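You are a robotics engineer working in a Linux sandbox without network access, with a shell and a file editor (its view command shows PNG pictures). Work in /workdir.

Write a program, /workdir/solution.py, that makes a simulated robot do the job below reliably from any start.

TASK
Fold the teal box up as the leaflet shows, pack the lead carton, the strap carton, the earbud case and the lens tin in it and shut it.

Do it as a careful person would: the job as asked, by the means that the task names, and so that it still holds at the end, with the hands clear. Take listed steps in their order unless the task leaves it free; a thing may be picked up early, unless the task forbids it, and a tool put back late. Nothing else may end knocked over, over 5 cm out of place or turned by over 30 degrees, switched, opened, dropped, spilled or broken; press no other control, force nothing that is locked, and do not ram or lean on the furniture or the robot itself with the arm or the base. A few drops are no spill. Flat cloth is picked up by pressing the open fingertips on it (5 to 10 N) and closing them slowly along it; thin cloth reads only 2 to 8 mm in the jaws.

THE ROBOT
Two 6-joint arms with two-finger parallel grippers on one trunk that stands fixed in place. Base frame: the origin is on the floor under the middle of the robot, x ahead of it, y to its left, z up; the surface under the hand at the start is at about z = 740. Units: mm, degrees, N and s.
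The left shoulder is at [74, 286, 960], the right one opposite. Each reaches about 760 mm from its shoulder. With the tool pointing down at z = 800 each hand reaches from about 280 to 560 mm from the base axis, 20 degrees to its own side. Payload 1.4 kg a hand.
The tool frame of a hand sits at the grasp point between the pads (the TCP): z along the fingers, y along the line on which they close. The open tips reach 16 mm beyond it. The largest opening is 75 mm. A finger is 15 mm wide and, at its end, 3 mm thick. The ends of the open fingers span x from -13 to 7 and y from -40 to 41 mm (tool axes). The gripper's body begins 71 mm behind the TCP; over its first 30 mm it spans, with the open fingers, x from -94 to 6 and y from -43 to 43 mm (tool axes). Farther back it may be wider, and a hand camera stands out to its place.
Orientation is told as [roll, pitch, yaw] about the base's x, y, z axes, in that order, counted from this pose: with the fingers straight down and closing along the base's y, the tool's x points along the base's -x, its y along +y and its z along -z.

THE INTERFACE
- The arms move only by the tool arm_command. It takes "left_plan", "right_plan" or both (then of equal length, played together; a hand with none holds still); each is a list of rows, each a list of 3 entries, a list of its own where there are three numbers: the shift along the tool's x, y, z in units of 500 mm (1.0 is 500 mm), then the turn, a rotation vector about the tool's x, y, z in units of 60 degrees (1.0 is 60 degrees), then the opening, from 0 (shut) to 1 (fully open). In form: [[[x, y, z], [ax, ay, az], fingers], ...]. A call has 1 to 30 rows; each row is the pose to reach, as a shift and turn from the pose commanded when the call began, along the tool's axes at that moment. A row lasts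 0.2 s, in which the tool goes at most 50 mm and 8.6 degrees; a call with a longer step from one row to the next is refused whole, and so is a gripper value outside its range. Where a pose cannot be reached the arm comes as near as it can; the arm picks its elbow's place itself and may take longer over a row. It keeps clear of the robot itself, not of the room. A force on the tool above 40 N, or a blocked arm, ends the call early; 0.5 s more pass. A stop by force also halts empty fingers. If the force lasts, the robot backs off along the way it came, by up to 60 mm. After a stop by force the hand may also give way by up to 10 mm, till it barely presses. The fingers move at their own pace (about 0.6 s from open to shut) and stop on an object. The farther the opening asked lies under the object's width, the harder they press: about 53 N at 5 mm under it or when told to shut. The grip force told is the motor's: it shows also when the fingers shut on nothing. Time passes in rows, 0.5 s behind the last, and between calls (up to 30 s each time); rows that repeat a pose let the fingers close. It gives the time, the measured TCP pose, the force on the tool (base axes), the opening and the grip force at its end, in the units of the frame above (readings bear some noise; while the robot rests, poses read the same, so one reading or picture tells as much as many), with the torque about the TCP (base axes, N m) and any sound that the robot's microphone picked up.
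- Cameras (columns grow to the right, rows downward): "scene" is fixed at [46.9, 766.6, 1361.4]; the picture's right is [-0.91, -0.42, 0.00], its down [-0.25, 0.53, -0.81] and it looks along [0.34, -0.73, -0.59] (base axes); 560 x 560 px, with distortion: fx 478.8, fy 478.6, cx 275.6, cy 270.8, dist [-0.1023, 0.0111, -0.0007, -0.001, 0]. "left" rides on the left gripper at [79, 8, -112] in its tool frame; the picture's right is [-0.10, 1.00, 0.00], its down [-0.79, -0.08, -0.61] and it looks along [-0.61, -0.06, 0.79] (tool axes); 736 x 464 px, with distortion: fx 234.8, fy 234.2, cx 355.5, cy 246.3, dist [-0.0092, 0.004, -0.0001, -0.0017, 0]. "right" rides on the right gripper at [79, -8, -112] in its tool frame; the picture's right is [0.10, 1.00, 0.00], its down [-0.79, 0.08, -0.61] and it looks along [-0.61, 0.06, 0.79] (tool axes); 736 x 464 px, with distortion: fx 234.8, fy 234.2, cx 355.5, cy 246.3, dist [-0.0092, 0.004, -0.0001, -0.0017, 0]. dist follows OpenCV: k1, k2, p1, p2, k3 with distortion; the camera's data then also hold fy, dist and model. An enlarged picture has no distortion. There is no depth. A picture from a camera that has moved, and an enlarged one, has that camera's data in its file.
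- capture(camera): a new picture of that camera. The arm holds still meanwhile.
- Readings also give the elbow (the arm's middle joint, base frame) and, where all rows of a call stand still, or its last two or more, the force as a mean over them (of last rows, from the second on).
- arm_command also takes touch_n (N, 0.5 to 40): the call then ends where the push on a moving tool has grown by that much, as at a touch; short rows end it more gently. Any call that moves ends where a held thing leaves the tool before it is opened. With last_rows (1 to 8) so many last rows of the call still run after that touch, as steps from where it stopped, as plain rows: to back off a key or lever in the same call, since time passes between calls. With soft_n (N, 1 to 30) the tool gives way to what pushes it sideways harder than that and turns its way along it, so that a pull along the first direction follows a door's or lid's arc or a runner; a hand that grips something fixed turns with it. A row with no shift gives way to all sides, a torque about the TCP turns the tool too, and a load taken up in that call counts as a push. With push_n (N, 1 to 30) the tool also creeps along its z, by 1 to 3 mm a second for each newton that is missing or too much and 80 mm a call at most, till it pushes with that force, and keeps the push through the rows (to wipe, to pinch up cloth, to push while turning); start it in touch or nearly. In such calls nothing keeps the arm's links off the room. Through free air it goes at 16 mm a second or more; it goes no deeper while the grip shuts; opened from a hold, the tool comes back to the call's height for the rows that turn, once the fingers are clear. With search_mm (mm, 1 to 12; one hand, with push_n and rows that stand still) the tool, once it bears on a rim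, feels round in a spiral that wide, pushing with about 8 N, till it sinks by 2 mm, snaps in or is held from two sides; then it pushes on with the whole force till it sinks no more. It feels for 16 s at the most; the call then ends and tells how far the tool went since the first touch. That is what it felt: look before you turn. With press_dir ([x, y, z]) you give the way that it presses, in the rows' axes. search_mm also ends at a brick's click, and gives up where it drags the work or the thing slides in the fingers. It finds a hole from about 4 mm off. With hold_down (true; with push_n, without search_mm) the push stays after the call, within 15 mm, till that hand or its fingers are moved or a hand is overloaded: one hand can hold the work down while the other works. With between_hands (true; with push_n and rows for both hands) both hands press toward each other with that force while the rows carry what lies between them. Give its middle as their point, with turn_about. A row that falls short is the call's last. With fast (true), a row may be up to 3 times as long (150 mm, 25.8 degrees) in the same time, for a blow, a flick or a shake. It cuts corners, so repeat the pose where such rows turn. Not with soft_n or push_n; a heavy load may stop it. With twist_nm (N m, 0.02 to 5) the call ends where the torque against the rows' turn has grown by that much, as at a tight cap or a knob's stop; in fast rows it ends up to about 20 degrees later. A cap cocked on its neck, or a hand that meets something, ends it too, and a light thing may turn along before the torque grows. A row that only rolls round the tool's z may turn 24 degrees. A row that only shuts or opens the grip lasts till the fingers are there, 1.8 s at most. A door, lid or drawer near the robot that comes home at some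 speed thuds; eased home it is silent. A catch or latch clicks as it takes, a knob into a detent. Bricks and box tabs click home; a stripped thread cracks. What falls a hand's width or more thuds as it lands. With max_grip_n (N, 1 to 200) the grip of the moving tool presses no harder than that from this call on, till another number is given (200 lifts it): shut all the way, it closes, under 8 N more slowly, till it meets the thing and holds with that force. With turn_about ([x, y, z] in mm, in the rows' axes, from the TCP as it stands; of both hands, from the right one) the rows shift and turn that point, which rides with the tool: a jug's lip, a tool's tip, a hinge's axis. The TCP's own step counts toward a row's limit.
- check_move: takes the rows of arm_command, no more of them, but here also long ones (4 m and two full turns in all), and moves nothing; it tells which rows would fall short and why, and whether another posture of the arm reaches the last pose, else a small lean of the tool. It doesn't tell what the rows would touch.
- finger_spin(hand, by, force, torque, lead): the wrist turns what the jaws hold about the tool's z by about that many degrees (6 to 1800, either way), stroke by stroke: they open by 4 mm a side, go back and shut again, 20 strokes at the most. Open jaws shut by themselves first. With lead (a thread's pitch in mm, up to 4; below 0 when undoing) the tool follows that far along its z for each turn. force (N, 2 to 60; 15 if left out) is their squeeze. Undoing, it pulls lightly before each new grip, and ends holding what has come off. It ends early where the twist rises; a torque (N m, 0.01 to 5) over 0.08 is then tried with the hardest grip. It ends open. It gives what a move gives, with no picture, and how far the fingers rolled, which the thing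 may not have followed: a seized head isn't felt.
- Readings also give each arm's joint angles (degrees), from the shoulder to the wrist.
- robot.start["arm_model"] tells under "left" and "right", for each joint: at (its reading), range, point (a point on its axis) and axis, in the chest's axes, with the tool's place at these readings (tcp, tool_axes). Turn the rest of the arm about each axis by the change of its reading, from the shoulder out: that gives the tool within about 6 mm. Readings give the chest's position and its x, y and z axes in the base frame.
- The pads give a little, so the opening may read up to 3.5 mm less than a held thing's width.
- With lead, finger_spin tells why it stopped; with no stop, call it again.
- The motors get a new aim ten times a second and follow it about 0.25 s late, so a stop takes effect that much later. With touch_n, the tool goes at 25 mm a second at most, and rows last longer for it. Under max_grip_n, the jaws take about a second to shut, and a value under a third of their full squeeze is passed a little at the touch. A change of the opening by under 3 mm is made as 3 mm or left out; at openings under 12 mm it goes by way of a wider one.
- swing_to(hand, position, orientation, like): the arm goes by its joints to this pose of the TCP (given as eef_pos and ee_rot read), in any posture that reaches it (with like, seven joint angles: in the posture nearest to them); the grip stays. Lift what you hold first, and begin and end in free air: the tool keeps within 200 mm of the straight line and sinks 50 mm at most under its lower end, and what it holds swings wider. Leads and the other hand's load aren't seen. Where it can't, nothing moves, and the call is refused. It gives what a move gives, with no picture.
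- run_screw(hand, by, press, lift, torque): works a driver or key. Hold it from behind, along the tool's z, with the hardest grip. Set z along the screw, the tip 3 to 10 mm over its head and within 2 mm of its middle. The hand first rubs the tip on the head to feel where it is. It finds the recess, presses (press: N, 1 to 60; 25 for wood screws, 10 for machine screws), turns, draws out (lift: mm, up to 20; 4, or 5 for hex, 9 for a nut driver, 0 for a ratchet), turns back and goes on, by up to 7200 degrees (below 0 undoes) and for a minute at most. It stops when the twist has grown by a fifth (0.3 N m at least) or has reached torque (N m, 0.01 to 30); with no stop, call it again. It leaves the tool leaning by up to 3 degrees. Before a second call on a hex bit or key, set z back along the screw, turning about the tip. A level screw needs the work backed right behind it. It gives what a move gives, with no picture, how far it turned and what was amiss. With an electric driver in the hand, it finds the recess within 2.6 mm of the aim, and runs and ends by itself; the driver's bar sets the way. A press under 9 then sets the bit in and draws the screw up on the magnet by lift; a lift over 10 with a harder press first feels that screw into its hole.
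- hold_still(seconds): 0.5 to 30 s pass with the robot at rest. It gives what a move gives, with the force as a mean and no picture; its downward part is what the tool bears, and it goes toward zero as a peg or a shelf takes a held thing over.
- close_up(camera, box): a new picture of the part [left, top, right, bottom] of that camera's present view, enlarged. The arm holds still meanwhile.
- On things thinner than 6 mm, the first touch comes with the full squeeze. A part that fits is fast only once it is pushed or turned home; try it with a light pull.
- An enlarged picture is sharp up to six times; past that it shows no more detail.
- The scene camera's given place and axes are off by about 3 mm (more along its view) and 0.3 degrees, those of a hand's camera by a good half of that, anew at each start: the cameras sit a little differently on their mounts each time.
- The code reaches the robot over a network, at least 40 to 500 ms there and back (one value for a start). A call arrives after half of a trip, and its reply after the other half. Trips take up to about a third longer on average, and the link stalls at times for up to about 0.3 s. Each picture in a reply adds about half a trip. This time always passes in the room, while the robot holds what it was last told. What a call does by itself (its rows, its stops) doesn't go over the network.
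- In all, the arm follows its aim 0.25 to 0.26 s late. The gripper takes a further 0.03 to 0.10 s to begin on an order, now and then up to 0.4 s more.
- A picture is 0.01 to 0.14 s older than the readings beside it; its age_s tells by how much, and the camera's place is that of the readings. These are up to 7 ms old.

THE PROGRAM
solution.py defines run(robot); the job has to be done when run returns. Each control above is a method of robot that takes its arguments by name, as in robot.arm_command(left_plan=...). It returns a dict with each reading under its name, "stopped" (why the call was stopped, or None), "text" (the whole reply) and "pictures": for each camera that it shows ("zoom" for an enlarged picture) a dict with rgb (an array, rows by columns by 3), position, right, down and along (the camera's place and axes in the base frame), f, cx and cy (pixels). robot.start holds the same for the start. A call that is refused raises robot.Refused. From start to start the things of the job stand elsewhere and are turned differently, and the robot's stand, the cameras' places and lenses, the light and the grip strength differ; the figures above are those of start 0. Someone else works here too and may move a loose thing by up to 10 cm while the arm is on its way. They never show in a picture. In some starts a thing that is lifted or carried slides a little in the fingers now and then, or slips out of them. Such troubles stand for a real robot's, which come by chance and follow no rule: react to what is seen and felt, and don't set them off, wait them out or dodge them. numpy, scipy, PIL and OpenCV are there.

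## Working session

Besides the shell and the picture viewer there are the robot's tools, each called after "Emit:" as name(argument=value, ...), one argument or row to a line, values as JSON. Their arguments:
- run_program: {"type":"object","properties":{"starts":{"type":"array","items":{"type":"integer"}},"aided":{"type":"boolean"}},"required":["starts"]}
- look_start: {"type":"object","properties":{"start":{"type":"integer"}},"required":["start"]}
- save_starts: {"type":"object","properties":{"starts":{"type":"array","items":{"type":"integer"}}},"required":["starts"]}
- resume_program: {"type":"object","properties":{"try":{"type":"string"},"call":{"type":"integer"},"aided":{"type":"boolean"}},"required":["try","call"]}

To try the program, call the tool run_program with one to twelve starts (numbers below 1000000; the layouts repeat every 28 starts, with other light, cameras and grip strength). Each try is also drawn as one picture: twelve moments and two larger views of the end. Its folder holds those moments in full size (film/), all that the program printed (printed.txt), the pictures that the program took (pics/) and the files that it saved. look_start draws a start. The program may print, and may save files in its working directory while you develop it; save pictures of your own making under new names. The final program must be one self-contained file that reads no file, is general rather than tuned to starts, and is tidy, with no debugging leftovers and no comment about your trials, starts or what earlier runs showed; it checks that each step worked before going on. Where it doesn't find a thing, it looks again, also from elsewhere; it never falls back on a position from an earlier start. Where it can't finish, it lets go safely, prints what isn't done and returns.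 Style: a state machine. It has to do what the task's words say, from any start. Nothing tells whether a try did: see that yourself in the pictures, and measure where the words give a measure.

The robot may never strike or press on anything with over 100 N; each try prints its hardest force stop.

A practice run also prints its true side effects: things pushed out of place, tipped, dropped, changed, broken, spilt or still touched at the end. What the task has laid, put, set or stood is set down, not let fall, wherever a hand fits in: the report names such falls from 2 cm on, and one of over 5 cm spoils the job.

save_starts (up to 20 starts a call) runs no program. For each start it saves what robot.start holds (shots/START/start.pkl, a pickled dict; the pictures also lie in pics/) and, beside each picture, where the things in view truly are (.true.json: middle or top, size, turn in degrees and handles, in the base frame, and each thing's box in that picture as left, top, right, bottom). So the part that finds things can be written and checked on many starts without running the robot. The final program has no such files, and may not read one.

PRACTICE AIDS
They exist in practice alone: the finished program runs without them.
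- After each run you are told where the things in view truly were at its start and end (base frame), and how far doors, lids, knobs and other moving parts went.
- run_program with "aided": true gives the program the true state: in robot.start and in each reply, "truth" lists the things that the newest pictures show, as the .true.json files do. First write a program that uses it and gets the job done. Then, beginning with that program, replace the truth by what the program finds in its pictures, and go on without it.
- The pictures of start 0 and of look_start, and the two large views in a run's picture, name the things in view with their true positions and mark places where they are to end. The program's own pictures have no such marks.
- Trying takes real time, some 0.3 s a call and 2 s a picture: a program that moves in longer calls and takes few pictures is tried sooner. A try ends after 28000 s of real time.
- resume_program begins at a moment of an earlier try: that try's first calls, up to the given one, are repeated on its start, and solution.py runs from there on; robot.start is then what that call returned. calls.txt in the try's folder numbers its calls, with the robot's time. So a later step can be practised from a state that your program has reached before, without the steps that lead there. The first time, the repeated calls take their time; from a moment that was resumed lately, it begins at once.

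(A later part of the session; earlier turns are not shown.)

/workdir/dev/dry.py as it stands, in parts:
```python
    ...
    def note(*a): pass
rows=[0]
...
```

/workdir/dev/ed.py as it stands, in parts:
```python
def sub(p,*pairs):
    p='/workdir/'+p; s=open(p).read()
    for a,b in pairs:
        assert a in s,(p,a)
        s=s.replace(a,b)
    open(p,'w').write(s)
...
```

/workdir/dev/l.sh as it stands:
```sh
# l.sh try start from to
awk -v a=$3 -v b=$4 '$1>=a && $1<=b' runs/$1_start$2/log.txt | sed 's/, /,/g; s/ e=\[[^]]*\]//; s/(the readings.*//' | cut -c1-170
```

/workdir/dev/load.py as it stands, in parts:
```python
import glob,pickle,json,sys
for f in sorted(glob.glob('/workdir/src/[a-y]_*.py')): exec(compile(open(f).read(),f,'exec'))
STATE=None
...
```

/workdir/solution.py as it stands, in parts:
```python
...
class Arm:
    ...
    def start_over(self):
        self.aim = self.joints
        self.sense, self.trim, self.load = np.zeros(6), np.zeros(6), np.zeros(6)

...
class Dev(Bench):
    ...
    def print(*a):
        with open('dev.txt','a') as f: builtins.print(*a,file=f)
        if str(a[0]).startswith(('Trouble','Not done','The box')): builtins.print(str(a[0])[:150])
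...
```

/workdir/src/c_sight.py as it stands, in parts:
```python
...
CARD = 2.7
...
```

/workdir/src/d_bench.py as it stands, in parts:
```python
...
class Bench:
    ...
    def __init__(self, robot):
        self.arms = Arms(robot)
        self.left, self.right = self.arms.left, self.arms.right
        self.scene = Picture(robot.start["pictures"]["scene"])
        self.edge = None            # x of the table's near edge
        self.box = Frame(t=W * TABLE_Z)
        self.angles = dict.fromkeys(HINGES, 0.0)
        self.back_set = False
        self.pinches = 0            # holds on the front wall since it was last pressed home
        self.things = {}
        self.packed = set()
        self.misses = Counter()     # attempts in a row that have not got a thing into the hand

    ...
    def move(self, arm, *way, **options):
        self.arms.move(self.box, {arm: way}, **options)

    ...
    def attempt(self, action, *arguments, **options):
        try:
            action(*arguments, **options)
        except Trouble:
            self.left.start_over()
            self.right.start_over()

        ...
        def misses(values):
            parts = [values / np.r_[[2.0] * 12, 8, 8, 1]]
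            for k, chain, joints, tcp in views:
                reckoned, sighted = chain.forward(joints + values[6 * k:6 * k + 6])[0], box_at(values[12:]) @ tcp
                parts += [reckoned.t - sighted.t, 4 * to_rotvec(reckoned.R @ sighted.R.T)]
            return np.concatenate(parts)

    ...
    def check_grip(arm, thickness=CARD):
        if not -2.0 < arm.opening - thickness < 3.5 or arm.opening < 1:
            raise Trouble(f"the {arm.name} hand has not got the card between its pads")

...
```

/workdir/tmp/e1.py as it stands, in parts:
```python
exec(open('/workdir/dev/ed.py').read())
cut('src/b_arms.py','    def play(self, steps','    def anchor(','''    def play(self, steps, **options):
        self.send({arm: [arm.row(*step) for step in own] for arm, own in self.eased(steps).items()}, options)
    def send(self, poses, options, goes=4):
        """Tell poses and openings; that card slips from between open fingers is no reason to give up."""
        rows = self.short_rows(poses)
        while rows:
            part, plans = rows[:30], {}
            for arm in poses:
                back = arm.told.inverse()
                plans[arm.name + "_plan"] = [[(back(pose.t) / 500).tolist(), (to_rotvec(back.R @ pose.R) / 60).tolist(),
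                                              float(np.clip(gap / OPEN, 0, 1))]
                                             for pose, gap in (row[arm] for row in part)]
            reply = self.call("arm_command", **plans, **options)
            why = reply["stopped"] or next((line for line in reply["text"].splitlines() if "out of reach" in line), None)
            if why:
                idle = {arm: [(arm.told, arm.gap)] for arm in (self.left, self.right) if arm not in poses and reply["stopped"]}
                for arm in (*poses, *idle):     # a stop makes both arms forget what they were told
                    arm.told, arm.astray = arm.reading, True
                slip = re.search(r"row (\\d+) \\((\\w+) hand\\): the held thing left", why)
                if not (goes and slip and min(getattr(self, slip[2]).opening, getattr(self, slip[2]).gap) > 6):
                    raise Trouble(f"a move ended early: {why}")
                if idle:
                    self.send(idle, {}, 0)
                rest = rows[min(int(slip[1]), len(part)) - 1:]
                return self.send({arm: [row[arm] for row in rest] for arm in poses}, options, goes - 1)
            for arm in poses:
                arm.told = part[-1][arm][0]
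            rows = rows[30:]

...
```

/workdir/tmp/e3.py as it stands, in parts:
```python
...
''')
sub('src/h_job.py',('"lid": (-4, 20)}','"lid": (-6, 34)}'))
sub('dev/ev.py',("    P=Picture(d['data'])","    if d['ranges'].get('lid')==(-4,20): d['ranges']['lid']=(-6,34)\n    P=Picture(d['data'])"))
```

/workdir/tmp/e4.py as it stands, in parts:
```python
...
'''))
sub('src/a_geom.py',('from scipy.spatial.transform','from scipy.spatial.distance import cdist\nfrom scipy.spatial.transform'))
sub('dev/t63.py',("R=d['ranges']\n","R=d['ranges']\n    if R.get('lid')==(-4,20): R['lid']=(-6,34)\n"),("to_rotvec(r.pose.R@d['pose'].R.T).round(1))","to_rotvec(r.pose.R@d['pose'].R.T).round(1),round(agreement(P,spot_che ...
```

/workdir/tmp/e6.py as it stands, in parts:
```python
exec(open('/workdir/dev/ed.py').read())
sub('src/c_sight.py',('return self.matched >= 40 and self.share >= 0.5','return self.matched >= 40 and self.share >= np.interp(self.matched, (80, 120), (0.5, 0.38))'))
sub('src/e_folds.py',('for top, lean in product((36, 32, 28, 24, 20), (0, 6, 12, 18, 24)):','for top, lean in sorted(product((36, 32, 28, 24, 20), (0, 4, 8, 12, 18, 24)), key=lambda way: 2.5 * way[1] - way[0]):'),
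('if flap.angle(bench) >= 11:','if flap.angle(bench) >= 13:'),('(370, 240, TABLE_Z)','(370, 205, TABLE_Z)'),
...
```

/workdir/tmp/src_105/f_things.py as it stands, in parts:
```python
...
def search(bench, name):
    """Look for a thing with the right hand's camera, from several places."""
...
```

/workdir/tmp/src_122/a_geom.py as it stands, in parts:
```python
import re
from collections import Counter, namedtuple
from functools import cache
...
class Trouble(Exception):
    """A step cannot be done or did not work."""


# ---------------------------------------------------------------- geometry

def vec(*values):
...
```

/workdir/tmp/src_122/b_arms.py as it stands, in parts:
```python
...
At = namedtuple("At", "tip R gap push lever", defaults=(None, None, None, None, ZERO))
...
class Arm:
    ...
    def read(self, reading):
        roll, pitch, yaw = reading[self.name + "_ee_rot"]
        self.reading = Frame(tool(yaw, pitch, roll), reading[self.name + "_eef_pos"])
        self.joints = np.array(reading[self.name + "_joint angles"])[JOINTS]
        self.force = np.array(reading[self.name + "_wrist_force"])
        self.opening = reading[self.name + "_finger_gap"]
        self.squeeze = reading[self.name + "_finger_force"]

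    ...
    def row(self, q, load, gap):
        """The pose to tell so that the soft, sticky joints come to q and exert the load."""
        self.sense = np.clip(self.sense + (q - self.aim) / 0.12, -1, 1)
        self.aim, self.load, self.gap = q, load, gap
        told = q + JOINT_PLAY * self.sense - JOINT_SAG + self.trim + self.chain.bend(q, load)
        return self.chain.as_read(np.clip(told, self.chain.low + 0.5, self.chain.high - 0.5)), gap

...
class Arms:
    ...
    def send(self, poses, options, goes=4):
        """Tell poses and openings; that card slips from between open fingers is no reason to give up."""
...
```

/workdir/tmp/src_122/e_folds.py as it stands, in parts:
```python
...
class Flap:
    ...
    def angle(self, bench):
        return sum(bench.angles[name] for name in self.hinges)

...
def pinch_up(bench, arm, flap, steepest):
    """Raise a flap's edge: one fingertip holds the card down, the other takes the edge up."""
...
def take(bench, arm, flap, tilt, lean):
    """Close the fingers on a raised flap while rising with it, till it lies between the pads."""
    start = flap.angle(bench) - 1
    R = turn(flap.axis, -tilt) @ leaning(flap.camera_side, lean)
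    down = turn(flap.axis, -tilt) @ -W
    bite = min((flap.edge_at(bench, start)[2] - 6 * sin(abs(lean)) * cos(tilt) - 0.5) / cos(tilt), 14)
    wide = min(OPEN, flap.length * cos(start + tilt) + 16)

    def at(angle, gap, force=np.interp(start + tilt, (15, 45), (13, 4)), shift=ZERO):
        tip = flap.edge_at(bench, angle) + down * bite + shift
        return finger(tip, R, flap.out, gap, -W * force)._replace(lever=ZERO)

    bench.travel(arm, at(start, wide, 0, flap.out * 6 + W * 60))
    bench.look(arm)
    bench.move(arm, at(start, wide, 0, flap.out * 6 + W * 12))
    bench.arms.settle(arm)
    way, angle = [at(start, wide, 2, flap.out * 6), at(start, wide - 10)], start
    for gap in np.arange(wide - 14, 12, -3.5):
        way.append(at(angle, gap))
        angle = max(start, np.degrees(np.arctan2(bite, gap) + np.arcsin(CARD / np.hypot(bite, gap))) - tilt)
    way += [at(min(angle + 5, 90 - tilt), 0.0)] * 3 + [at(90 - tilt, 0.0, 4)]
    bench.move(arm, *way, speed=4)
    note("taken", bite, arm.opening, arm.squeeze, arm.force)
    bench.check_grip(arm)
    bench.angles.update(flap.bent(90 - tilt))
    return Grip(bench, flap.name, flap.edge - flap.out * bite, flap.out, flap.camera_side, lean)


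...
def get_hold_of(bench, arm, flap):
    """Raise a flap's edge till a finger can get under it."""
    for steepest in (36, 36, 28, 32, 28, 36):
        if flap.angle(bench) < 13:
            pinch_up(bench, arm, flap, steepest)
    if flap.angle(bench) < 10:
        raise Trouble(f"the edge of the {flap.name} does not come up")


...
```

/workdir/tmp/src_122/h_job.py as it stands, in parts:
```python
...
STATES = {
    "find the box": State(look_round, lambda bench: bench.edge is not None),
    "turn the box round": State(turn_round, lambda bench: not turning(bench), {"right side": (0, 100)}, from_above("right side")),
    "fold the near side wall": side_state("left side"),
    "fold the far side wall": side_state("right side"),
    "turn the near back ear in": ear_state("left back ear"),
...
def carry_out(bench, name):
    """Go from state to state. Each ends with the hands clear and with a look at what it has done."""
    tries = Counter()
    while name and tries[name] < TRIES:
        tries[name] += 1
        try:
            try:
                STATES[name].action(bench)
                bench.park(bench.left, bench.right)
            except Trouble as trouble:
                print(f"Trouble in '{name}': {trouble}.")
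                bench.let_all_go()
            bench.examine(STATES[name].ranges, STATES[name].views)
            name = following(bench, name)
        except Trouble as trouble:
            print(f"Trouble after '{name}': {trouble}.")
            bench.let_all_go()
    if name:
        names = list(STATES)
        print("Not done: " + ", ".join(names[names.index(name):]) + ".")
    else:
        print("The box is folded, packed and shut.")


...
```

```bash
cd /workdir && sed -n 70,104p runs/122_start0/dev.txt | cut -c1-170; sh dev/l.sh 122 0 415 422;  sh dev/l.sh 122 0 455 462; sh dev/l.sh 122 0 510 522; echo; sed -n 78,116p runs/122_start19/dev.txt | cut -c1-170
```

```text
     twisted 2.2 0.0
[375] S 0.96 [381  21] -6 err [1. 4.] -1 RFE=88 | off 
[378] V 185 0.97 RFE=88/88 | off 
== fold the front wall [379] t=1071
     seen earb 0.99 stra 0.98 lens 0.95 lead 0.95 lens 0.78 earb 0.75 earb 0.69
     squeeze 36 0 10.6 9.7 [ 0.2 -1.6 23.4]
     rolled -5.2 12.9 [-3.5 -2.7 22.5]
[397] r 216 0.84 inner=7 | true inner=12
     squeeze 36 0 6.0 9.1 [-1.5 -0.9 23. ]
     rolled -7.9 3.0 [-2.9 -2.4 23.8]
[415] r 211 0.83 inner=17 | true inner=23
     front 110 8
Trouble in 'fold the front wall': a move ended early: stopped in row 16 (right hand): the held thing left the tool; the commanded pose is now the measured one.
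[439] S 0.96 [381  21] -6 err [1. 4.] 0 front=-1 inner=26 | off 
[442] V 336 0.96 front=1/-0 inner=19/23 top=4/6 | off 
== fold the front wall [443] t=1246
     seen earb 0.99 stra 0.98 lens 0.96 lead 0.96 lens 0.78 earb 0.75 earb 0.68
     front 110 8
Trouble in 'fold the front wall': a move ended early: stopped in row 15 (right hand): the held thing left the tool; the commanded pose is now the measured one.
[467] S 0.95 [381  21] -6 err [1. 4.] 0 front=-1 inner=26 | off 
[470] V 334 0.96 front=1/-0 inner=16/23 top=4/6 | off 
== fold the front wall [471] t=1334
     seen earb 0.99 stra 0.97 lens 0.96 lead 0.95 lens 0.79 earb 0.75 earb 0.68
     front 110 8
Trouble in 'fold the front wall': a move ended early: stopped in row 17 (right hand): the held thing left the tool; the commanded pose is now the measured one.
[495] S 0.95 [381  21] -6 err [1. 4.] 0 front=-0 inner=27 | off 
[498] V 332 0.95 front=1/1 inner=18/23 top=4/6 | off 
== fold the front wall [499] t=1424
     seen earb 0.99 stra 0.97 lens 0.96 lead 0.96 lens 0.79 earb 0.75 earb 0.65
     front 110 8
     taken 14 2.2 53.0 [ 0.4 -1.  -0.1]
[522] S 0.97 [381  21] -6 err [1. 4.] 0 front=46 inner=33 | off 
[525] V 322 0.97 front=45/48 inner=36/31 top=8/6 | off 
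== lock the front wall [526] t=1524
     seen earb 0.97 lead 0.95 lens 0.94 stra 0.91 earb 0.77 lens 0.76 earb 0.69
416 l n=27 p=[407.9,184.4,861.2] r=[3.8,-29.4,-98.9] F=[-0.6,-0.6,1.8] g=0.0,40.3 q=[ 12  21 108  46  61 -85]  
417 l n=1 p=[407.5,183.7,844.6] r=[3.3,-29.7,-99.6] F=[-0.3,-0.2,0.8] g=0.0,40.4 q=[ 12  23 109  43  61 -86]  
419 l n=5 p=[404.9,137.9,774.5] r=[3.3,-30.0,-100.0] F=[0.9,0.3,1.1] g=0.0,40.6 q=[ 19  33 113  26  61 -78]  
420 l n=11 p=[405.5,138.1,758.9] r=[3.3,-29.5,-99.5] F=[-0.7,1.3,16.6] g=0.0,40.7 q=[ 19  35 113  22  62 -78]  
421 l n=1 p=[404.6,138.1,758.2] r=[3.2,-29.4,-99.5] F=[1.0,1.1,20.9] g=0.0,40.4 q=[ 19  35 113  22  62 -78]  
422 r n=3 p=[362.3,-121.0,881.4] r=[2.1,-5.1,-3.5] F=[0.5,-1.2,-0.5] g=74.8,0.1 q=[27 24 98 53 91 31]  
455 r n=2 p=[378.7,-130.1,783.0] r=[15.8,-12.2,-6.0] F=[0.1,0.6,1.9] g=61.7,0.0 q=[ 21  28 120  14  81  27]  
456 r n=27 p=[368.0,-141.4,775.8] r=[17.5,-10.1,-6.3] F=[-0.7,0.1,0.1] g=14.9,2.7 q=[ 19  27 123  13  78  25] stopped in row 15 (right hand): the held thing left the tool
457 r n=4 p=[368.1,-141.4,775.9] r=[17.5,-10.1,-6.3] F=[-0.5,-0.6,0.4] g=37.0,0.1 q=[ 19  27 123  13  78  25]  
458 r n=5 p=[363.7,-155.7,833.3] r=[17.3,-10.6,-6.2] F=[-0.7,1.1,-1.7] g=37.0,0.0 q=[ 17  17 121  25  78  23]  
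459 r n=8 p=[364.5,-155.8,989.2] r=[17.7,-11.6,-6.1] F=[0.3,0.4,-0.8] g=37.0,0.0 q=[17  6 97 59 78 23]  
460 r n=22 p=[260.5,-116.9,1578.1] r=[-179.5,-43.4,-138.5] F=[0.7,1.0,0.3] g=37.0,0.1 q=[ 43 -15  59   0  90  -1]  
462 l n=5 p=[410.7,160.5,810.4] r=[4.0,-29.5,-99.7] F=[0.3,-0.4,-1.3] g=0.0,40.1 q=[ 15  28 111  34  61 -82]  
510 r n=3 p=[373.1,-131.3,783.0] r=[15.1,-11.0,-6.0] F=[0.3,0.7,1.6] g=62.6,0.1 q=[ 21  27 120  16  82  27]  
511 r n=2 p=[378.9,-130.0,784.0] r=[15.8,-12.3,-6.1] F=[-0.7,0.3,1.2] g=62.6,0.1 q=[ 21  27 120  14  81  27]  
512 r n=28 p=[372.0,-118.2,795.8] r=[16.2,-10.3,-5.6] F=[0.4,-1.0,-0.1] g=2.2,53.0 q=[ 23  26 118  19  80  28]  
513 l n=30 p=[403.8,134.3,758.7] r=[3.3,-29.8,-99.6] F=[0.0,2.3,20.1] g=0.0,40.4 q=[ 19  35 114  22  61 -77]  
513 r n=30 p=[377.5,-19.0,848.3] r=[-17.6,-9.1,-1.4] F=[-6.5,-10.6,1.4] g=2.2,52.7 q=[ 44  53  58  75 109  48]  
515 l n=11 p=[404.1,136.6,758.4] r=[3.1,-29.7,-99.2] F=[-0.1,0.9,20.5] g=0.0,40.4 q=[ 19  35 114  22  62 -77]  
515 r n=11 p=[375.6,-82.5,840.2] r=[2.4,-10.3,-4.2] F=[3.3,2.7,0.7] g=2.2,52.5 q=[ 32  29 100  42  94  36]  
516 r n=3 p=[375.9,-82.2,840.6] r=[2.3,-10.5,-4.1] F=[-1.4,0.4,-1.6] g=30.1,0.1 q=[ 33  29 100  42  94  36]  
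517 r n=3 p=[373.5,-81.1,900.4] r=[3.2,-11.6,-4.6] F=[0.1,0.3,-0.9] g=30.1,0.0 q=[33 23 94 52 94 37]  
518 r n=20 p=[252.6,-124.1,1578.8] r=[-179.8,-43.0,-137.7] F=[-1.3,-1.2,-1.7] g=30.1,0.1 q=[ 42 -17  60   0  90   0]  
519 l n=9 p=[411.3,133.6,886.2] r=[5.6,-30.1,-100.7] F=[0.0,1.1,-1.1] g=0.0,40.6 q=[ 19  20 103  46  61 -77]  
520 l n=24 p=[258.3,124.2,1579.3] r=[179.6,-43.0,138.6] F=[1.2,0.1,-1.1] g=0.0,40.6 q=[ 41 -16  59   0  90   0]  

[388] S 0.83 [381  20] -6 err [1. 9.] 1  | off 
[397] r 167 0.53  | true RS=87 RFE=-11 [385  10 742] -7.0 
     right front ear -14.6 152.0 -10.0
     twisted 2.1 0.1
[412] S 0.87 [380  19] -6 err [1. 9.] 1 RFE=89 | off 
[415] V 187 0.96 RFE=89/89 | off 
== fold the front wall [416] t=1102
     seen earb 0.99 stra 0.98 lead 0.97 lens 0.96 lens 0.76 earb 0.72 lead 0.65
     squeeze 36 0 10.4 6.7 [-1.9 -1.1 23. ]
     rolled -4.4 13.1 [-1.6 -2.4 22.8]
[434] r 164 0.70 inner=10 | true inner=10
     front 110 16
     taken 10.7 0.0 38.5 [-2.1 -5.  -2. ]
Trouble in 'fold the front wall': the right hand has not got the card between its pads.
[458] S 0.85 [380  19] -6 err [ 2. 10.] 2 front=0 inner=15 | off 
[461] V 328 0.93 front=0/0 inner=11/11 top=3/7 | off 
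== fold the front wall [462] t=1229
     seen earb 0.99 stra 0.98 lead 0.97 lens 0.97 lens 0.76 earb 0.72 lead 0.66
     front 110 16
     taken 10.5 0.0 37.4 [-0.8 -4.8 -2.3]
Trouble in 'fold the front wall': the right hand has not got the card between its pads.
[487] S 0.87 [380  20] -6 err [ 2. 10.] 2 front=0 inner=15 | off 
[490] V 333 0.96 front=-0/0 inner=13/11 top=3/7 | off 
== fold the front wall [491] t=1317
     seen stra 0.99 earb 0.98 lens 0.97 lead 0.96 lens 0.76 earb 0.71 lead 0.65
     front 110 16
     taken 12.0 0.0 34.1 [-0.4 -0.5 -3.3]
Trouble in 'fold the front wall': the right hand has not got the card between its pads.
[516] S 0.88 [380  20] -6 err [ 1. 10.] 2 front=-0 inner=8 | off 
[519] V 334 0.96 front=-1/-1 inner=7/8 top=3/4 | off 
== fold the front wall [520] t=1403
     seen earb 0.98 stra 0.98 lead 0.96 lens 0.96 lens 0.76 earb 0.72 lead 0.65
     squeeze 36 0 6.2 9.2 [-0.5 -0.8 21.8]
     rolled -6.7 11.8 [-3.9 -1.7 21.7]
[538] r 162 0.76 inner=21 | true inner=20
     front 110 16
     taken 14 2.1 50.8 [ 0.5 -0.4 -0.5]
[562] S 0.89 [380  20] -6 err [ 1. 10.] 2 front=46 inner=32 | off 
[565] V 336 0.94 front=45/48 inner=35/30 top=8/7 | off 
```

```bash
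cd /workdir && sed -n 14,52p runs/122_start6/dev.txt | cut -c1-150; sh dev/l.sh 122 6 190 201; sh dev/l.sh 122 10 180 190; grep -n "stopped" runs/122_start{0,6,18}/log.txt | grep 40.N | cut -c1-200
```

```text
     sight 99.5 100.0 -1.2 -3.5 2.5
     sight 97.7 100.0 -1.0 2.5 -2.5
     picked 37.5 29.2
     seen stra 0.98 earb 0.98 lens 0.97 lead 0.97 lens 0.74 earb 0.71
Trouble in 'fold the near side wall': a move ended early: stopped in row 1 (left hand): the force on the tool passed its limit at 40 N (the readings a
[94] S 0.87 [518  81] 18 err [ 5. -4.] 0 LS=1 LFE=-1 LBE=-0 | off 
[97] V 376 0.98 LS=1/1 LFE=2/-0 LBE=-2/0 | off 
== fold the near side wall [98] t=229
     seen earb 0.98 stra 0.98 lead 0.97 lens 0.97 lens 0.74 earb 0.71
     squeeze 36 18 13.8 5.1 [-1.7 -1.4 23.6]
     rolled -3.6 17.3 [-3.6 -0.9 21.4]
[117] l 207 0.95 LS=17 | true LS=16
     side 135 15 24
     taken 12.3 2.1 60.0 [-2.8  0.3  1.2]
[134] l 223 0.76 LS=90 LFE=-11 LBE=-13 | true LS=88 LFE=-12 LBE=-13
[138] S 0.86 [499 157] 38 err [ 5. -4.] 0 LS=90 LFE=-12 LBE=-7 | off 
[141] V 322 0.94 LS=86/88 LFE=-12/-12 LBE=-13/-13 | off 
== fold the far side wall [142] t=376
     seen earb 0.98 stra 0.98 lead 0.97 lens 0.96 lens 0.74 earb 0.71
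[157] S 0.90 [433 160] 39 err [ 6. -4.] 1  | off 
     squeeze 36 6 12.6 8.4 [ 1.5  0.  22.6]
     rolled -6.3 0.1 [ 2.6 -1.2 16.2]
[174] l 240 0.98 RS=11 | true RS=8
     squeeze 36 6 14.4 7.4 [ 2.6  0.8 22.3]
     rolled -3.0 9.2 [ 3.  -0.4 16.1]
[192] l 236 0.98 RS=21 | true RS=22
     side 135 15 24
     taken 14 6.9 9.2 [5.6 1.2 1. ]
Trouble in 'fold the far side wall': the left hand has not got the card between its pads.
[209] S 0.84 [418 151] 38 err [ 6. -3.] 0 RS=33 RFE=-2 RBE=-1 | off 
[212] V 186 0.87 RS=31/32 RFE=4/1 RBE=-3/1 | off 
== fold the far side wall [213] t=570
     seen earb 0.98 stra 0.98 lead 0.97 lens 0.97 lens 0.74 earb 0.71
[228] S 0.83 [429 154] 38 err [ 6. -4.] 0  | off 
     side 135 15 16
     taken 14 2.1 58.2 [5.8 1.3 1.1]
[242] l 212 0.88 RS=83 RFE=0 RBE=-2 | true RS=84 RFE=-1 RBE=-1
[253] l 199 0.93 RS=89 RFE=-9 RBE=-13 | true RS=88 RFE=-11 RBE=-11
[257] S 0.88 [418 146] 37 err [ 6. -3.] 0 RS=88 RFE=-12 RBE=-14 | off 
190 l n=6 p=[523.7,260.0,774.5] r=[22.9,-5.5,-55.5] F=[0.9,0.4,3.6] g=74.7,0.1 q=[ 13  45  94  22 103 -43]  
191 l n=6 p=[526.0,258.7,836.2] r=[2.6,-8.6,-53.2] F=[-5.0,0.9,0.3] g=74.7,0.0 q=[  7  49  67  56  86 -45]  
193 l n=3 p=[523.4,257.1,879.6] r=[1.0,-8.1,-53.2] F=[1.0,-0.5,-2.1] g=74.7,0.1 q=[  7  48  58  67  85 -46]  
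194 l n=4 p=[519.4,271.7,874.4] r=[-14.6,-23.4,-46.5] F=[2.0,-0.5,1.5] g=58.8,0.1 q=[ -2  48  60  67  63 -51]  
195 l n=3 p=[517.7,268.3,830.7] r=[-15.5,-24.5,-46.6] F=[0.4,-0.7,0.6] g=58.8,0.3 q=[ -2  50  68  58  62 -51]  
197 l n=3 p=[521.4,268.6,782.2] r=[-15.4,-24.6,-46.6] F=[1.0,-0.6,0.8] g=58.8,0.0 q=[ -2  55  71  50  62 -51]  
198 l n=2 p=[520.2,266.0,777.0] r=[-15.1,-24.8,-47.0] F=[4.3,0.2,-1.9] g=58.8,0.1 q=[ -2  55  72  49  62 -51]  
199 l n=26 p=[508.5,260.2,785.7] r=[-16.4,-23.9,-45.3] F=[5.6,1.2,1.0] g=6.9,9.2 q=[ -1  52  75  49  62 -49]  
200 r n=4 p=[279.3,-99.7,1562.3] r=[-178.4,-46.4,-139.0] F=[-0.7,0.4,-3.9] g=75.0,0.1 q=[ 42 -14  60   0  89  -1]  
201 r n=1 p=[266.2,-115.9,1576.0] r=[179.8,-43.9,-138.1] F=[0.2,0.2,-1.7] g=75.0,0.1 q=[ 42 -15  59   0  90   0]  
180 l n=6 p=[489.4,246.3,830.3] r=[3.5,-1.2,-60.3] F=[-5.1,1.2,0.1] g=75.0,0.1 q=[ 12  45  77  55  92 -48]  
182 l n=4 p=[486.1,245.3,876.7] r=[1.7,-0.6,-60.5] F=[0.5,0.3,-0.6] g=75.0,0.1 q=[ 12  43  69  66  91 -48]  
183 l n=3 p=[471.7,255.7,878.6] r=[-12.2,-7.1,-58.7] F=[-4.9,0.2,-1.2] g=61.0,0.0 q=[  6  47  62  77  77 -54]  
184 l n=3 p=[484.5,251.3,825.8] r=[-13.7,-7.6,-59.1] F=[-5.4,0.3,0.3] g=61.0,0.1 q=[  6  54  61  72  76 -55]  
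186 l n=3 p=[483.8,251.1,779.6] r=[-13.5,-7.8,-59.0] F=[-0.2,-1.1,1.1] g=61.0,0.0 q=[  6  57  66  63  76 -55]  
187 l n=2 p=[488.4,251.1,777.8] r=[-12.9,-8.3,-59.1] F=[-6.2,0.0,-0.1] g=61.0,0.1 q=[  6  57  66  62  76 -55]  
188 l n=30 p=[480.3,244.8,788.1] r=[-13.8,-9.1,-58.1] F=[6.2,0.6,2.5] g=6.4,17.6 q=[  6  55  68  62  74 -54]  
189 l n=1 p=[474.3,243.1,788.6] r=[-14.2,-8.7,-58.2] F=[5.1,-0.2,1.4] g=6.2,15.8 q=[  6  54  70  62  74 -54]  
190 r n=4 p=[248.5,-125.8,1582.3] r=[178.9,-41.9,-136.6] F=[1.7,-1.7,2.7] g=69.4,0.0 q=[ 43 -17  60  -1  91   0]  
runs/122_start0/log.txt:66:95 l n=22 p=[336.9, 90.5, 768.9] r=[-26.7, -2.0, -83.5] F=[1.2, 0.6, 0.4] g=53.8,0.1 q=[ 34  54  79  66  72 -53] e=[  2.3  -6.1  10.1 -10.7   3.8   4.3] stopped in row 16 (l
runs/122_start6/log.txt:58:84 l n=8 p=[400.0, 69.9, 761.0] r=[2.6, -19.0, -74.9] F=[0.1, 0.3, 4.5] g=62.4,4.2 q=[ 34  38 106  20  80 -39] e=[ 2.4 -2.1  5.8 -7.9  5.6  0.6] stopped in row 1 (left hand)
runs/122_start18/log.txt:96:130 l n=17 p=[300.3, 207.0, 776.1] r=[-34.6, -0.4, -102.1] F=[0.8, -1.0, -0.1] g=52.8,0.1 q=[ 26  46  99  68  82 -79] e=[ 0.7 -2.2  4.  -4.7 -0.3  0.4] stopped in row 17 (l
```

```bash
cd /workdir && sh dev/l.sh 122 6 182 191; grep -n "^18[3-9]\|^19[0-9]" runs/122_start6/calls.txt | cut -c1-200; sh dev/l.sh 122 10 172 181;  sh dev/l.sh 122 0 90 96; sh dev/l.sh 122 18 125 131; sh dev/l.sh 122 6 78 85
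```

```text
182 l n=1 p=[518.4,260.6,756.9] r=[-2.3,-6.9,-52.9] F=[-2.0,-1.5,8.3] g=74.4,0.1 q=[  6  58  68  50  83 -46]  
183 l n=16 p=[516.7,257.4,757.6] r=[-2.3,-6.3,-52.3] F=[3.8,-1.1,6.8] g=68.1,0.1 q=[  7  58  68  51  84 -45]  
184 l n=9 p=[516.4,258.5,755.6] r=[-1.6,-6.2,-52.3] F=[-1.0,-2.7,14.3] g=68.1,0.1 q=[  7  58  69  50  84 -45]  
185 l n=2 p=[516.1,258.5,754.1] r=[-1.5,-6.1,-52.4] F=[2.2,-1.7,22.0] g=68.1,0.1 q=[  7  58  70  49  85 -45]  
186 l n=11 p=[513.8,255.0,758.0] r=[3.9,-7.3,-53.2] F=[2.6,0.8,22.3] g=66.3,7.4 q=[  9  53  79  40  88 -44]  
187 l n=16 p=[504.7,247.9,769.8] r=[34.4,-6.5,-56.4] F=[3.0,-0.4,16.1] g=48.9,9.2 q=[ 18  41 109   3 113 -42]  
189 l n=5 p=[511.9,255.0,764.5] r=[21.1,-5.5,-53.9] F=[-1.4,-1.2,22.4] g=48.9,17.6 q=[ 14  46  95  22 102 -41]  
190 l n=6 p=[523.7,260.0,774.5] r=[22.9,-5.5,-55.5] F=[0.9,0.4,3.6] g=74.7,0.1 q=[ 13  45  94  22 103 -43]  
191 l n=6 p=[526.0,258.7,836.2] r=[2.6,-8.6,-53.2] F=[-5.0,0.9,0.3] g=74.7,0.0 q=[  7  49  67  56  86 -45]  
183:183 467.6 s arm_command
184:184 470.2 s arm_command
185:185 471.4 s arm_command
186:186 479.2 s arm_command
187:187 483.2 s arm_command
188:188 490.0 s hold_still
189:189 491.8 s arm_command
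190:190 493.8 s arm_command
191:191 495.8 s arm_command
192:192 496.1 s capture
193:193 498.6 s arm_command
194:194 500.2 s arm_command
195:195 501.6 s arm_command
196:196 501.8 s capture
197:197 503.7 s arm_command
198:198 504.9 s arm_command
199:199 510.9 s arm_command
172 l n=10 p=[484.0,243.4,756.6] r=[-0.8,-0.2,-60.4] F=[1.5,-1.3,7.5] g=67.5,0.1 q=[ 12  54  77  49  89 -49]  
173 l n=9 p=[484.3,243.5,755.6] r=[-0.7,-0.1,-60.2] F=[1.0,-0.7,14.6] g=67.5,0.1 q=[ 12  54  77  49  90 -48]  
174 l n=2 p=[484.0,243.1,754.0] r=[-0.7,-0.1,-60.3] F=[0.7,-0.9,22.3] g=67.5,0.0 q=[ 12  55  77  49  90 -48]  
175 l n=9 p=[482.0,240.5,758.3] r=[5.2,-1.5,-60.4] F=[2.6,-0.6,22.2] g=66.4,10.4 q=[ 13  49  86  39  92 -47]  
176 l n=16 p=[470.0,233.9,769.3] r=[35.3,-2.3,-60.5] F=[3.1,0.1,18.2] g=49.0,15.9 q=[ 23  38 116   1 116 -43]  
178 l n=4 p=[480.6,240.2,765.8] r=[22.6,-1.1,-59.4] F=[-1.0,0.2,23.2] g=48.7,14.2 q=[ 18  42 103  19 106 -43]  
179 l n=6 p=[492.2,245.1,775.8] r=[24.4,-0.8,-60.2] F=[0.3,-0.3,2.0] g=74.8,0.1 q=[ 18  42 101  20 107 -45]  
180 l n=6 p=[489.4,246.3,830.3] r=[3.5,-1.2,-60.3] F=[-5.1,1.2,0.1] g=75.0,0.1 q=[ 12  45  77  55  92 -48]  
90 l n=1 p=[328.8,86.1,759.4] r=[4.6,-1.9,-83.6] F=[0.9,-0.5,10.2] g=74.8,0.1 q=[ 44  36 111  28  92 -39]  
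91 l n=4 p=[329.8,84.7,759.3] r=[4.4,-1.6,-83.5] F=[-0.4,3.2,8.4] g=67.9,0.0 q=[ 44  36 110  29  92 -39]  
92 l n=9 p=[327.9,83.9,758.0] r=[3.4,-2.2,-83.5] F=[1.0,0.9,13.0] g=68.3,1.4 q=[ 44  36 110  29  91 -39]  
93 l n=2 p=[327.3,84.1,756.9] r=[3.2,-2.2,-83.5] F=[-0.5,1.7,20.6] g=68.2,0.7 q=[ 44  37 110  29  91 -39]  
94 l n=8 p=[330.6,85.2,758.9] r=[-2.4,-1.4,-83.6] F=[-0.9,0.8,22.8] g=65.4,5.8 q=[ 42  40 105  36  87 -42]  
95 l n=22 p=[336.9,90.5,768.9] r=[-26.7,-2.0,-83.5] F=[1.2,0.6,0.4] g=53.8,0.1 q=[ 34  54  79  66  72 -53] stopped in row 16 (left hand): the force on the tool passed its
96 r n=4 p=[255.0,-118.7,1581.2] r=[-179.7,-42.8,-137.3] F=[0.2,0.4,2.0] g=74.6,0.1 q=[ 43 -16  59   0  90   0]  
125 l n=1 p=[288.2,211.1,756.4] r=[0.6,0.1,-102.3] F=[1.4,0.8,10.4] g=74.9,0.1 q=[ 31  21 139  19  90 -71]  
126 l n=5 p=[290.6,210.2,756.5] r=[0.5,0.3,-102.2] F=[-2.2,0.6,6.4] g=67.5,0.1 q=[ 31  21 139  20  90 -71]  
127 l n=9 p=[287.6,211.6,756.7] r=[-0.6,0.1,-102.2] F=[-0.6,-0.7,14.1] g=67.5,0.1 q=[ 31  21 138  21  90 -71]  
128 l n=2 p=[286.7,211.8,756.4] r=[-0.8,0.1,-102.2] F=[-1.3,-0.2,20.4] g=67.5,0.2 q=[ 31  21 138  21  90 -71]  
129 l n=8 p=[290.8,210.6,760.7] r=[-7.2,0.5,-102.3] F=[-2.0,-1.8,24.0] g=62.4,10.4 q=[ 30  25 131  31  88 -73]  
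130 l n=17 p=[300.3,207.0,776.1] r=[-34.6,-0.4,-102.1] F=[0.8,-1.0,-0.1] g=52.8,0.1 q=[ 26  46  99  68  82 -79] stopped in row 17 (left hand): the force on the tool passe
131 r n=1 p=[274.8,-105.8,1567.0] r=[-179.8,-45.4,-138.2] F=[-0.2,1.3,0.7] g=0.0,45.1 q=[ 42 -14  60   0  90   0]  
78 l n=2 p=[405.3,70.3,772.8] r=[4.4,-20.1,-75.0] F=[0.0,-0.6,0.8] g=75.0,0.1 q=[ 34  36 107  19  80 -39]  
79 l n=8 p=[400.3,71.2,760.2] r=[3.4,-19.3,-74.9] F=[0.5,0.9,7.8] g=75.0,0.1 q=[ 34  38 107  18  80 -39]  
80 l n=1 p=[400.3,71.4,760.0] r=[3.3,-19.3,-74.9] F=[0.6,0.3,8.5] g=74.7,0.1 q=[ 34  38 107  18  80 -39]  
81 l n=4 p=[401.6,72.4,760.2] r=[3.4,-18.9,-74.4] F=[-1.0,2.5,7.1] g=68.1,0.0 q=[ 34  38 107  19  80 -39]  
82 l n=9 p=[396.2,70.8,758.6] r=[1.5,-18.8,-74.5] F=[0.4,-0.3,14.4] g=68.1,0.5 q=[ 34  39 106  20  79 -39]  
83 l n=2 p=[393.1,71.9,756.0] r=[1.2,-18.4,-74.5] F=[1.0,-0.6,20.8] g=68.1,0.3 q=[ 34  39 106  20  79 -39]  
84 l n=8 p=[400.0,69.9,761.0] r=[2.6,-19.0,-74.9] F=[0.1,0.3,4.5] g=62.4,4.2 q=[ 34  38 106  20  80 -39] stopped in row 1 (left hand): the force on the tool passed its li
85 r n=4 p=[258.1,-123.0,1580.6] r=[179.3,-42.8,-137.5] F=[-0.7,-0.2,-2.2] g=69.3,0.0 q=[ 42 -16  59   0  90   0]  
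```

```bash
cd /workdir && python3 - <<'EOF'
exec(open('/workdir/dev/ed.py').read())
sub('src/b_arms.py',
('''                slip = re.search(r"row (\\d+) \\((\\w+) hand\\): the held thing left", why)
                if not (goes and slip and min(getattr(self, slip[2]).opening, getattr(self, slip[2]).gap) > 6):
                    raise Trouble(f"a move ended early: {why}")
                if idle:
                    self.send(idle, {}, 0)
                rest = rows[min(int(slip[1]), len(part)) - 1:]
                return self.send({arm: [row[arm] for row in rest] for arm in poses}, options, goes - 1)
''','''                slip = re.search(r"row (\\d+) \\((\\w+) hand\\): the held thing left", why)
                if not (goes and slip):
                    raise Trouble(f"a move ended early: {why}")
                hand, rest = getattr(self, slip[2]), rows[min(int(slip[1]), len(part)) - 1:]
                if min(hand.opening, rest[0][hand][1] if hand in poses else hand.gap) <= 6:
                    raise Trouble(f"the {hand.name} hand has lost what it held")
                if idle:
                    self.send(idle, {}, 0)
                return self.send({arm: [row[arm] for row in rest] for arm in poses}, options, goes - 1)
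'''))
sub('src/e_folds.py',
('''    bench.move(arm, *way, speed=4)
    note("taken", bite, arm.opening, arm.squeeze, arm.force)
    bench.check_grip(arm)
''','''    bench.misses[flap.name] += 1
    bench.move(arm, *way, speed=4)
    if arm.opening > CARD + 2:      # the fingers have stopped on the card while it was still aslant
        bench.move(arm, At(gap=arm.opening + 3), At(), *[At(gap=0.0)] * 4)
    note("taken", bite, arm.opening, arm.squeeze, arm.force)
    bench.check_grip(arm)
    bench.misses[flap.name] = 0
'''),
('''    """Raise a flap's edge till a finger can get under it."""
''','''    """Raise a flap's edge till a finger can get under it, and higher if that has just failed."""
    if bench.misses[flap.name] and flap.angle(bench) < 20:
        pinch_up(bench, arm, flap, 36)
'''))
sub('src/d_bench.py',('# attempts in a row that have not got a thing into the hand','# attempts in a row that have not got a thing or a flap into the hand'))
EOF
python3 -c "import pyflakes" ; python3 -c "import vulture"; python3 -c "import pycodestyle"; cat dev/dry.py | head -80; cat dev/dryall.sh
```

```text
"""kinematic dry run: the arms go where they aim, things follow; python3 dev/dry.py start..."""
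import os,sys
starts=[int(a) for a in sys.argv[1:] if a.isdigit()]; QUIET='-q' in sys.argv
__name__='x'; exec(open('/workdir/dev/t31.py').read())
if QUIET:
    def note(*a): pass
rows=[0]
def call(self,control,**a):
    rows[0]+=max([len(v)*.2+.7 for k,v in a.items() if k.endswith('_plan')]+[a.get('seconds',0)])
    for arm in (self.left,self.right):
        arm.joints=arm.aim; arm.reading=arm.chain.forward(arm.aim)[0]; arm.opening=max(arm.gap,8.0 if state.startswith('lock') else 2.0); arm.force=-arm.load[:3]
    self.clicks+=.2
    return {'stopped':None,'text':''}
def balls(arm,q):
    tcp,p,_=arm.chain.forward(q); segs=[(p[2],p[3],35),(p[3],tcp(vec(0,0,-100)),35),(tcp(vec(0,0,-70)),tcp.t,15),(tcp(vec(0,0,-112)),tcp(vec(79,0,-112)),20),(tcp(vec(0,0,-85)),tcp(vec(-70,0,-85)),30)]
    return np.array([(*(a+(b-a)*s),r) for a,b,r in segs for s in np.linspace(0,1,4)]),np.hypot(*(p[5]-p[0])[:2])
_play=Arms.play; NEAREST={}
def play(self,steps,**o):
    if '-c' in sys.argv:
      n=max(map(len,steps.values()))
      for k in list(range(0,n,3))+[n-1]:
        (a,r1),(b,r2)=(balls(arm,steps[arm][min(k,len(steps[arm])-1)][0] if arm in steps else arm.aim) for arm in (self.left,self.right))
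        d=(np.linalg.norm(a[:,None,:3]-b[None,:,:3],axis=2)-a[:,None,3]-b[None,:,3]).min()
        if d<35 or min(r1,r2)<70:
            key=(state,'/'.join(f.name for f in __import__('traceback').extract_stack()[-5:-1])); NEAREST[key]=min(NEAREST.get(key,(999,)),(round(d),round(min(r1,r2))))
    _play(self,steps,**o)
Arms.play=play
Arms.call=call; Arms.picture=lambda s,*a:None
Bench.check_grip=staticmethod(lambda *a:None)
Bench.look=lambda s,*a,**k:None
Bench.calibrate=lambda s:None
def _loc(s,*a,**k):
    if hasattr(s,'on'): s.box=Frame(s.box.R,s.box.t+.7*(s.box(s.tip(s.left))-s.on)*(1,1,0)); del s.on
    s.park(s.left,s.right)
Bench.locate=_loc
_po=Bench.press_on
def _press(s,arm,at,f):
    r=_po(s,arm,at,f)
    if sys._getframe(1).f_code.co_name=='slide': s.on=s.box(s.tip(arm))
    return r
Bench.press_on=_press
def survey(b):
    b.park(b.left,b.right); b.things={k:v for k,v in b.things.items() if k not in b.packed}; return b.scene
def sight(*a): pass
_pick=pick_up
def pick_up(b,arm,name,bearing,lean):
    LOG.append(f'{name[:4]}{lean}')
    try: _pick(b,arm,name,bearing,lean)
    except Trouble as t:
        if 'properly' not in str(t): raise
        b.arms.move(WORLD,{arm:[astride(b.things[name],bearing,lean,35)]})
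def take_stock(b):
    b.travel(b.right, b.drawn_in(b.right, At(vec(0, 0, 100), leaning(NEAR, 5), OPEN)), 100)
    b.packed={k for k,p in b.things.items() if (np.abs(b.box.inverse()(p.t))<(85,65,9)).all()}|b.packed
_rake=rake; _note=note
def rake(b,p,name):
    global note
    got=[]; note=lambda *a:got.append(a)
    try: _rake(b,p,name)
    finally: note=_note
    for a in got:
        if a[0]=='rake' and a[1]==name: b.things[name]=Frame(t=a[4]*(.4 if a[3][1] else 1))@b.things[name]; LOG.append(f'RAKE-{name[:4]}{a[2]}{a[3]}{a[4][:2].round()}')
def free_table(b,picture,name):
    shift=vec(*TABLE_REACH,0)-TABLE.t; free=FREE.copy()
    for o in card_outlines(b.angles): free[filled(free.shape,(b.box(o)+shift)[:,:2])]=0
    for key,pose in b.things.items():
        if key!=name: free[filled(free.shape,hull_of(pose(THINGS[key].outline*1.1)+shift))]=0
    return free
_free=open('/workdir/src/f_things.py').read(); _g=dict(globals()); exec(_free,_g)
_tuck=tuck_flap
def tuck_flap(b,t): _tuck(b,t); return True
def look_from(G,state):
    if STATES[state].views:
        c=[(k,arm) for k,at in enumerate(STATES[state].views) for arm in (G.right,G.left) if arm.reaches(G.box,[at])]
        if not c: LOG.append('NOVIEW '+state); return
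        if c[0][0]: LOG.append(f'{short(state)[-4:]}:{c[0][0]}{c[0][1].name[0]}')
        G.travel(c[0][1],STATES[state].views[c[0][0]],150); G.park(c[0][1])
    if '-p' in sys.argv: G.pinches*=9
ims=[]
for s in starts:
(python3 dev/dry.py -q 0 1 2 3 4 5 6 7 8 9 10 11 12 13 > tmp/d1.txt 2>&1 & python3 dev/dry.py -q 14 15 16 17 18 19 20 21 22 23 24 25 26 27 > tmp/d2.txt 2>&1; wait; cat tmp/d1.txt tmp/d2.txt | sed 's/lead8 stra8 earb8 lens14/./')Traceback (most recent call last):
  File "<string>", line 1, in <module>
    import pyflakes
ModuleNotFoundError: No module named 'pyflakes'
Traceback (most recent call last):
  File "<string>", line 1, in <module>
    import vulture
ModuleNotFoundError: No module named 'vulture'
Traceback (most recent call last):
  File "<string>", line 1, in <module>
    import pycodestyle
ModuleNotFoundError: No module named 'pycodestyle'
```

```bash
cd /workdir && python3 - <<'EOF'
exec(open('/workdir/dev/ed.py').read())
sub('src/h_job.py',
('''            except Trouble as trouble:
                print(f"Trouble in''','''            except SETBACKS as trouble:
                print(f"Trouble in'''),
('''        except Trouble as trouble:
            print(f"Trouble after''','''        except SETBACKS as trouble:
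            print(f"Trouble after'''))
sub('src/a_geom.py',
('''    """A step cannot be done or did not work."""
''','''    """A step cannot be done or did not work."""


SETBACKS = (Trouble, ValueError, cv2.error)     # the latter two come from pictures that make no sense
'''),
('''import re
''','''"""Fold a mailer box from its flat blank, pack four things in it and shut it.

The job is a state machine (STATES, at the end of this file). A model of the blank's panels and creases is
fitted to the pictures; that tells where the box is, and after each state whether its fold has taken.
Lengths are in mm, angles in degrees, forces in N.
"""

import re
'''))
sub('src/d_bench.py',('''        except Trouble:
            self.left.start_over()''','''        except SETBACKS:
            self.left.start_over()'''))
EOF
cat > dev/build.py <<'EOF'
"""builds the final solution.py from src alone"""
import glob,re,ast,sys
src='\n\n\n'.join(open(f).read().strip('\n') for f in sorted(glob.glob('/workdir/src/[a-y]_*.py')))+'\n'
src=re.sub(r'^ *note\(.*\n','',src,flags=re.M)
tree=ast.parse(src)
open(sys.argv[1] if len(sys.argv)>1 else '/workdir/solution.py','w').write(src)
loads=[n.id for n in ast.walk(tree) if isinstance(n,ast.Name) and isinstance(n.ctx,ast.Load)]
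attrs=[n.attr for n in ast.walk(tree) if isinstance(n,ast.Attribute) and isinstance(n.ctx,ast.Load)]
for n in tree.body:
    names=[n.name] if isinstance(n,(ast.FunctionDef,ast.ClassDef)) else [x.id for t in n.targets for x in ast.walk(t) if isinstance(x,ast.Name)] if isinstance(n,ast.Assign) else [a.asname or a.name for a in n.names] if isinstance(n,(ast.Import,ast.ImportFrom)) else []
    for x in names:
        if x not in loads and x!='run': print('unused',x)
    if isinstance(n,ast.ClassDef):
        for m in n.body:
            if isinstance(m,ast.FunctionDef) and not m.name.startswith('__') and m.name not in attrs: print('unused method',m.name)
for n in ast.walk(tree):
    if isinstance(n,ast.Attribute) and isinstance(n.ctx,ast.Store) and n.attr not in attrs: print('unused attr',n.attr)
    if isinstance(n,ast.FunctionDef):
        L={x.id for x in ast.walk(n) if isinstance(x,ast.Name) and isinstance(x.ctx,ast.Load)}
        S={x.id for x in ast.walk(n) if isinstance(x,ast.Name) and isinstance(x.ctx,ast.Store)}|{a.arg for a in n.args.args}
        for x in S-L-{'_','self'}: print('unused local',n.name,x)
import builtins
top={x.id for n in ast.walk(tree) for x in [n] if isinstance(x,ast.Name) and isinstance(x.ctx,ast.Store)}|{n.name for n in ast.walk(tree) if isinstance(n,(ast.FunctionDef,ast.ClassDef))}|{a.arg for n in ast.walk(tree) if isinstance(n,ast.arguments) for a in n.args+[x for x in (n.vararg,n.kwarg) if x]+n.kwonlyargs}|{a.asname or a.name for n in ast.walk(tree) if isinstance(n,(ast.Import,ast.ImportFrom)) for a in n.names}|{n.name for n in ast.walk(tree) if isinstance(n,ast.ExceptHandler)}
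print('undefined',set(loads)-top-set(dir(builtins)))
print(len(src.splitlines()),'lines; longest',max(map(len,src.splitlines())),'; over 130:',sum(len(l)>130 for l in src.splitlines()))
EOF
python3 dev/build.py tmp/final.py; awk 'length>130{print FILENAME": "FNR": "length}' src/*.py; (time sh dev/dryall.sh) 2>&1 | tail -40
```

```text
unused local take_options bench
undefined set()
2240 lines; longest 138 ; over 130: 6
src/c_sight.py: 424: 132
src/e_folds.py: 43: 132
src/f_things.py: 71: 138
src/f_things.py: 151: 131
src/f_things.py: 204: 135
src/h_job.py: 73: 131
0 ok edge 250 -450 1434 stra10 lead10 NFEI:1r FFEI:2r FTFW:1r LTFW:1r CTBW:1r .
1 ok edge 244 -465 1412 stra10 lens10 NFEI:1r FFEI:2r FTFW:1r LTFW:1r CTBW:1r .
2 ok edge 265 -441 1475 earb10 lens20 RAKE-lead0(52, 0, 20.0)[-168.  -65.] lead10 NFEI:1r FFEI:2r FTFW:1r LTFW:1r CTBW:1r .
3 ok edge 247 -450 1506 lead10 stra10 earb10 NFEI:1r FFEI:2r FTFW:1r LTFW:1r CTBW:1r lead8 stra8 earb8 RAKE-lens0(29, -90, 0.0)[-160. -217.] lens28 lens14
4 ok edge 291 -450 1513 earb10 lead10 stra20 RAKE-lens0(52, 0, 20.0)[-140.  -54.] lens10 FFEI:2r FTFW:1r LTFW:1r CTBW:1r .
5 ok edge 246 -365 1471 stra10 earb20 lens28 NFEI:1r FFEI:2r FTFW:1r LTFW:1r CTBW:1r .
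6 ok edge 353 -450 1465 stra10 earb10 TFSW:2l FFEI:2r lead14 stra8 earb8 lens28 lens14
7 ok edge 248 -441 1528 stra10 lens10 earb10 NFEI:1r FFEI:2r FTFW:1r LTFW:1r CTBW:1r .
8 ok edge 300 -450 1504 earb10 stra10 RAKE-lead0(60, 0, 20.0)[-127.  -47.] lead10 FFEI:2r FTFW:1r LTFW:1r CTBW:1r .
9 ok edge 297 -450 1440 stra10 FFEI:2r FTFW:1r LTFW:1r CTBW:1r lead14 stra8 RAKE-earb0(52, 0, 20.0)[-180.    2.] earb8 lens14
10 ok edge 302 -415 1442 lead10 RAKE-earb0(60, 0, 20.0)[-134.  -17.] earb10 FFEI:2r FTFW:1r LTFW:1r CTBW:1r .
11 ok edge 294 -391 1505 stra10 earb20 lens20 FFEI:2r FTFW:1r LTFW:1r CTBW:1r RAKE-lead0(52, 0, 20.0)[-173.  -48.] .
12 ok edge 256 -450 1487 lens10 stra10 lead10 earb10 NFEI:1r FFEI:2r FTFW:1r LTFW:1r CTBW:1r .
13 ok edge 247 -365 1501 earb10 lead10 stra10 lens28 NFEI:1r FFEI:2r FTFW:1r LTFW:1r CTBW:1r .
14 ok edge 351 -450 1544 lead10 lens0 TFSW:2l FFEI:2r lead8 RAKE-stra0(52, 0, 20.0)[-150.    3.] stra8 RAKE-earb8(25, -90, 0.0)[-276.  -72.] RAKE-earb0(52, 0, 20.0)[-160.  -42.] earb8 lens14
15 edge 307 FAIL fold the near side wall there is no room for the earbud case ['<lambda>', 'fold_side', 'clear_way'] lead10 stra10 lens20 RAKE-earb0(29, -90, 0.0)[-187.  -56.] RAKE-earb0(60, 0, 20.0)[-114.  -37.]
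16 ok edge 243 -450 1555 lens10 lead10 earb10 RAKE-stra0(29, -90, 0.0)[-123. -170.] RAKE-stra0(60, 0, 20.0)[-112.  -43.] stra10 NFEI:1r FFEI:2r FTFW:1r LTFW:1r CTBW:1r .
17 ok edge 296 -450 1473 lead10 stra10 earb28 FFEI:2r FTFW:1r LTFW:1r CTBW:1r lead8 stra8 earb8 RAKE-lens0(52, 0, 20.0)[-161.  -36.] lens14
18 ok edge 154 -441 1418 NFEI:1r FFEI:2r FTFW:1r LTFW:1r CTBW:1r lead8 stra8 earb14 lens14
19 ok edge 281 -365 1556 lead10 lens20 RAKE-stra0(60, 0, 20.0)[-149.   16.] stra10 RAKE-earb0(52, 0, 20.0)[-135.  -65.] earb10 FFEI:2r FTFW:1r LTFW:1r CTBW:1r .
20 ok edge 204 -365 1464 lens10 stra10 lead10 earb-20 NFEI:1r FFEI:2r FTFW:1r LTFW:1r CTBW:1r .
21 ok edge 196 -441 1426 stra10 lens10 earb10 NFEI:1r FFEI:2r FTFW:1r LTFW:1r CTBW:1r .
22 ok edge 247 -341 1499 lead10 lens10 stra28 earb28 NFEI:1r FFEI:2r FTFW:1r LTFW:1r CTBW:1r .
23 ok edge 278 -500 1431 FFEI:2r FTFW:1r LTFW:1r CTBW:1r lead14 stra8 RAKE-earb0(29, -90, 0.0)[-188.  -93.] RAKE-earb0(60, 0, 20.0)[-116.  -31.] earb8 lens14
24 ok edge 156 -291 1506 lens10 lead10 stra10 RAKE-earb0(60, 0, 20.0)[-94. -47.] earb10 NFEI:1r FFEI:2r FTFW:1r LTFW:1r CTBW:1r .
25 ok edge 346 -450 1508 earb10 TFSW:2l FFEI:2r CTBW:1r lead14 RAKE-stra0(29, -90, 0.0)[-235.  -48.] RAKE-stra0(60, 0, 20.0)[-150.   -4.] stra8 earb8 RAKE-lens0(52, 0, 20.0)[-179.   16.] lens14
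26 ok edge 191 -491 1403 stra10 lens10 NFEI:1r FFEI:2r FTFW:1r LTFW:1r CTBW:1r .
27 ok edge 248 -441 1416 stra10 lens0 NFEI:1r FFEI:2r FTFW:1r LTFW:1r CTBW:1r .

real	2m56.053s
user	5m35.260s
sys	0m2.606s
```

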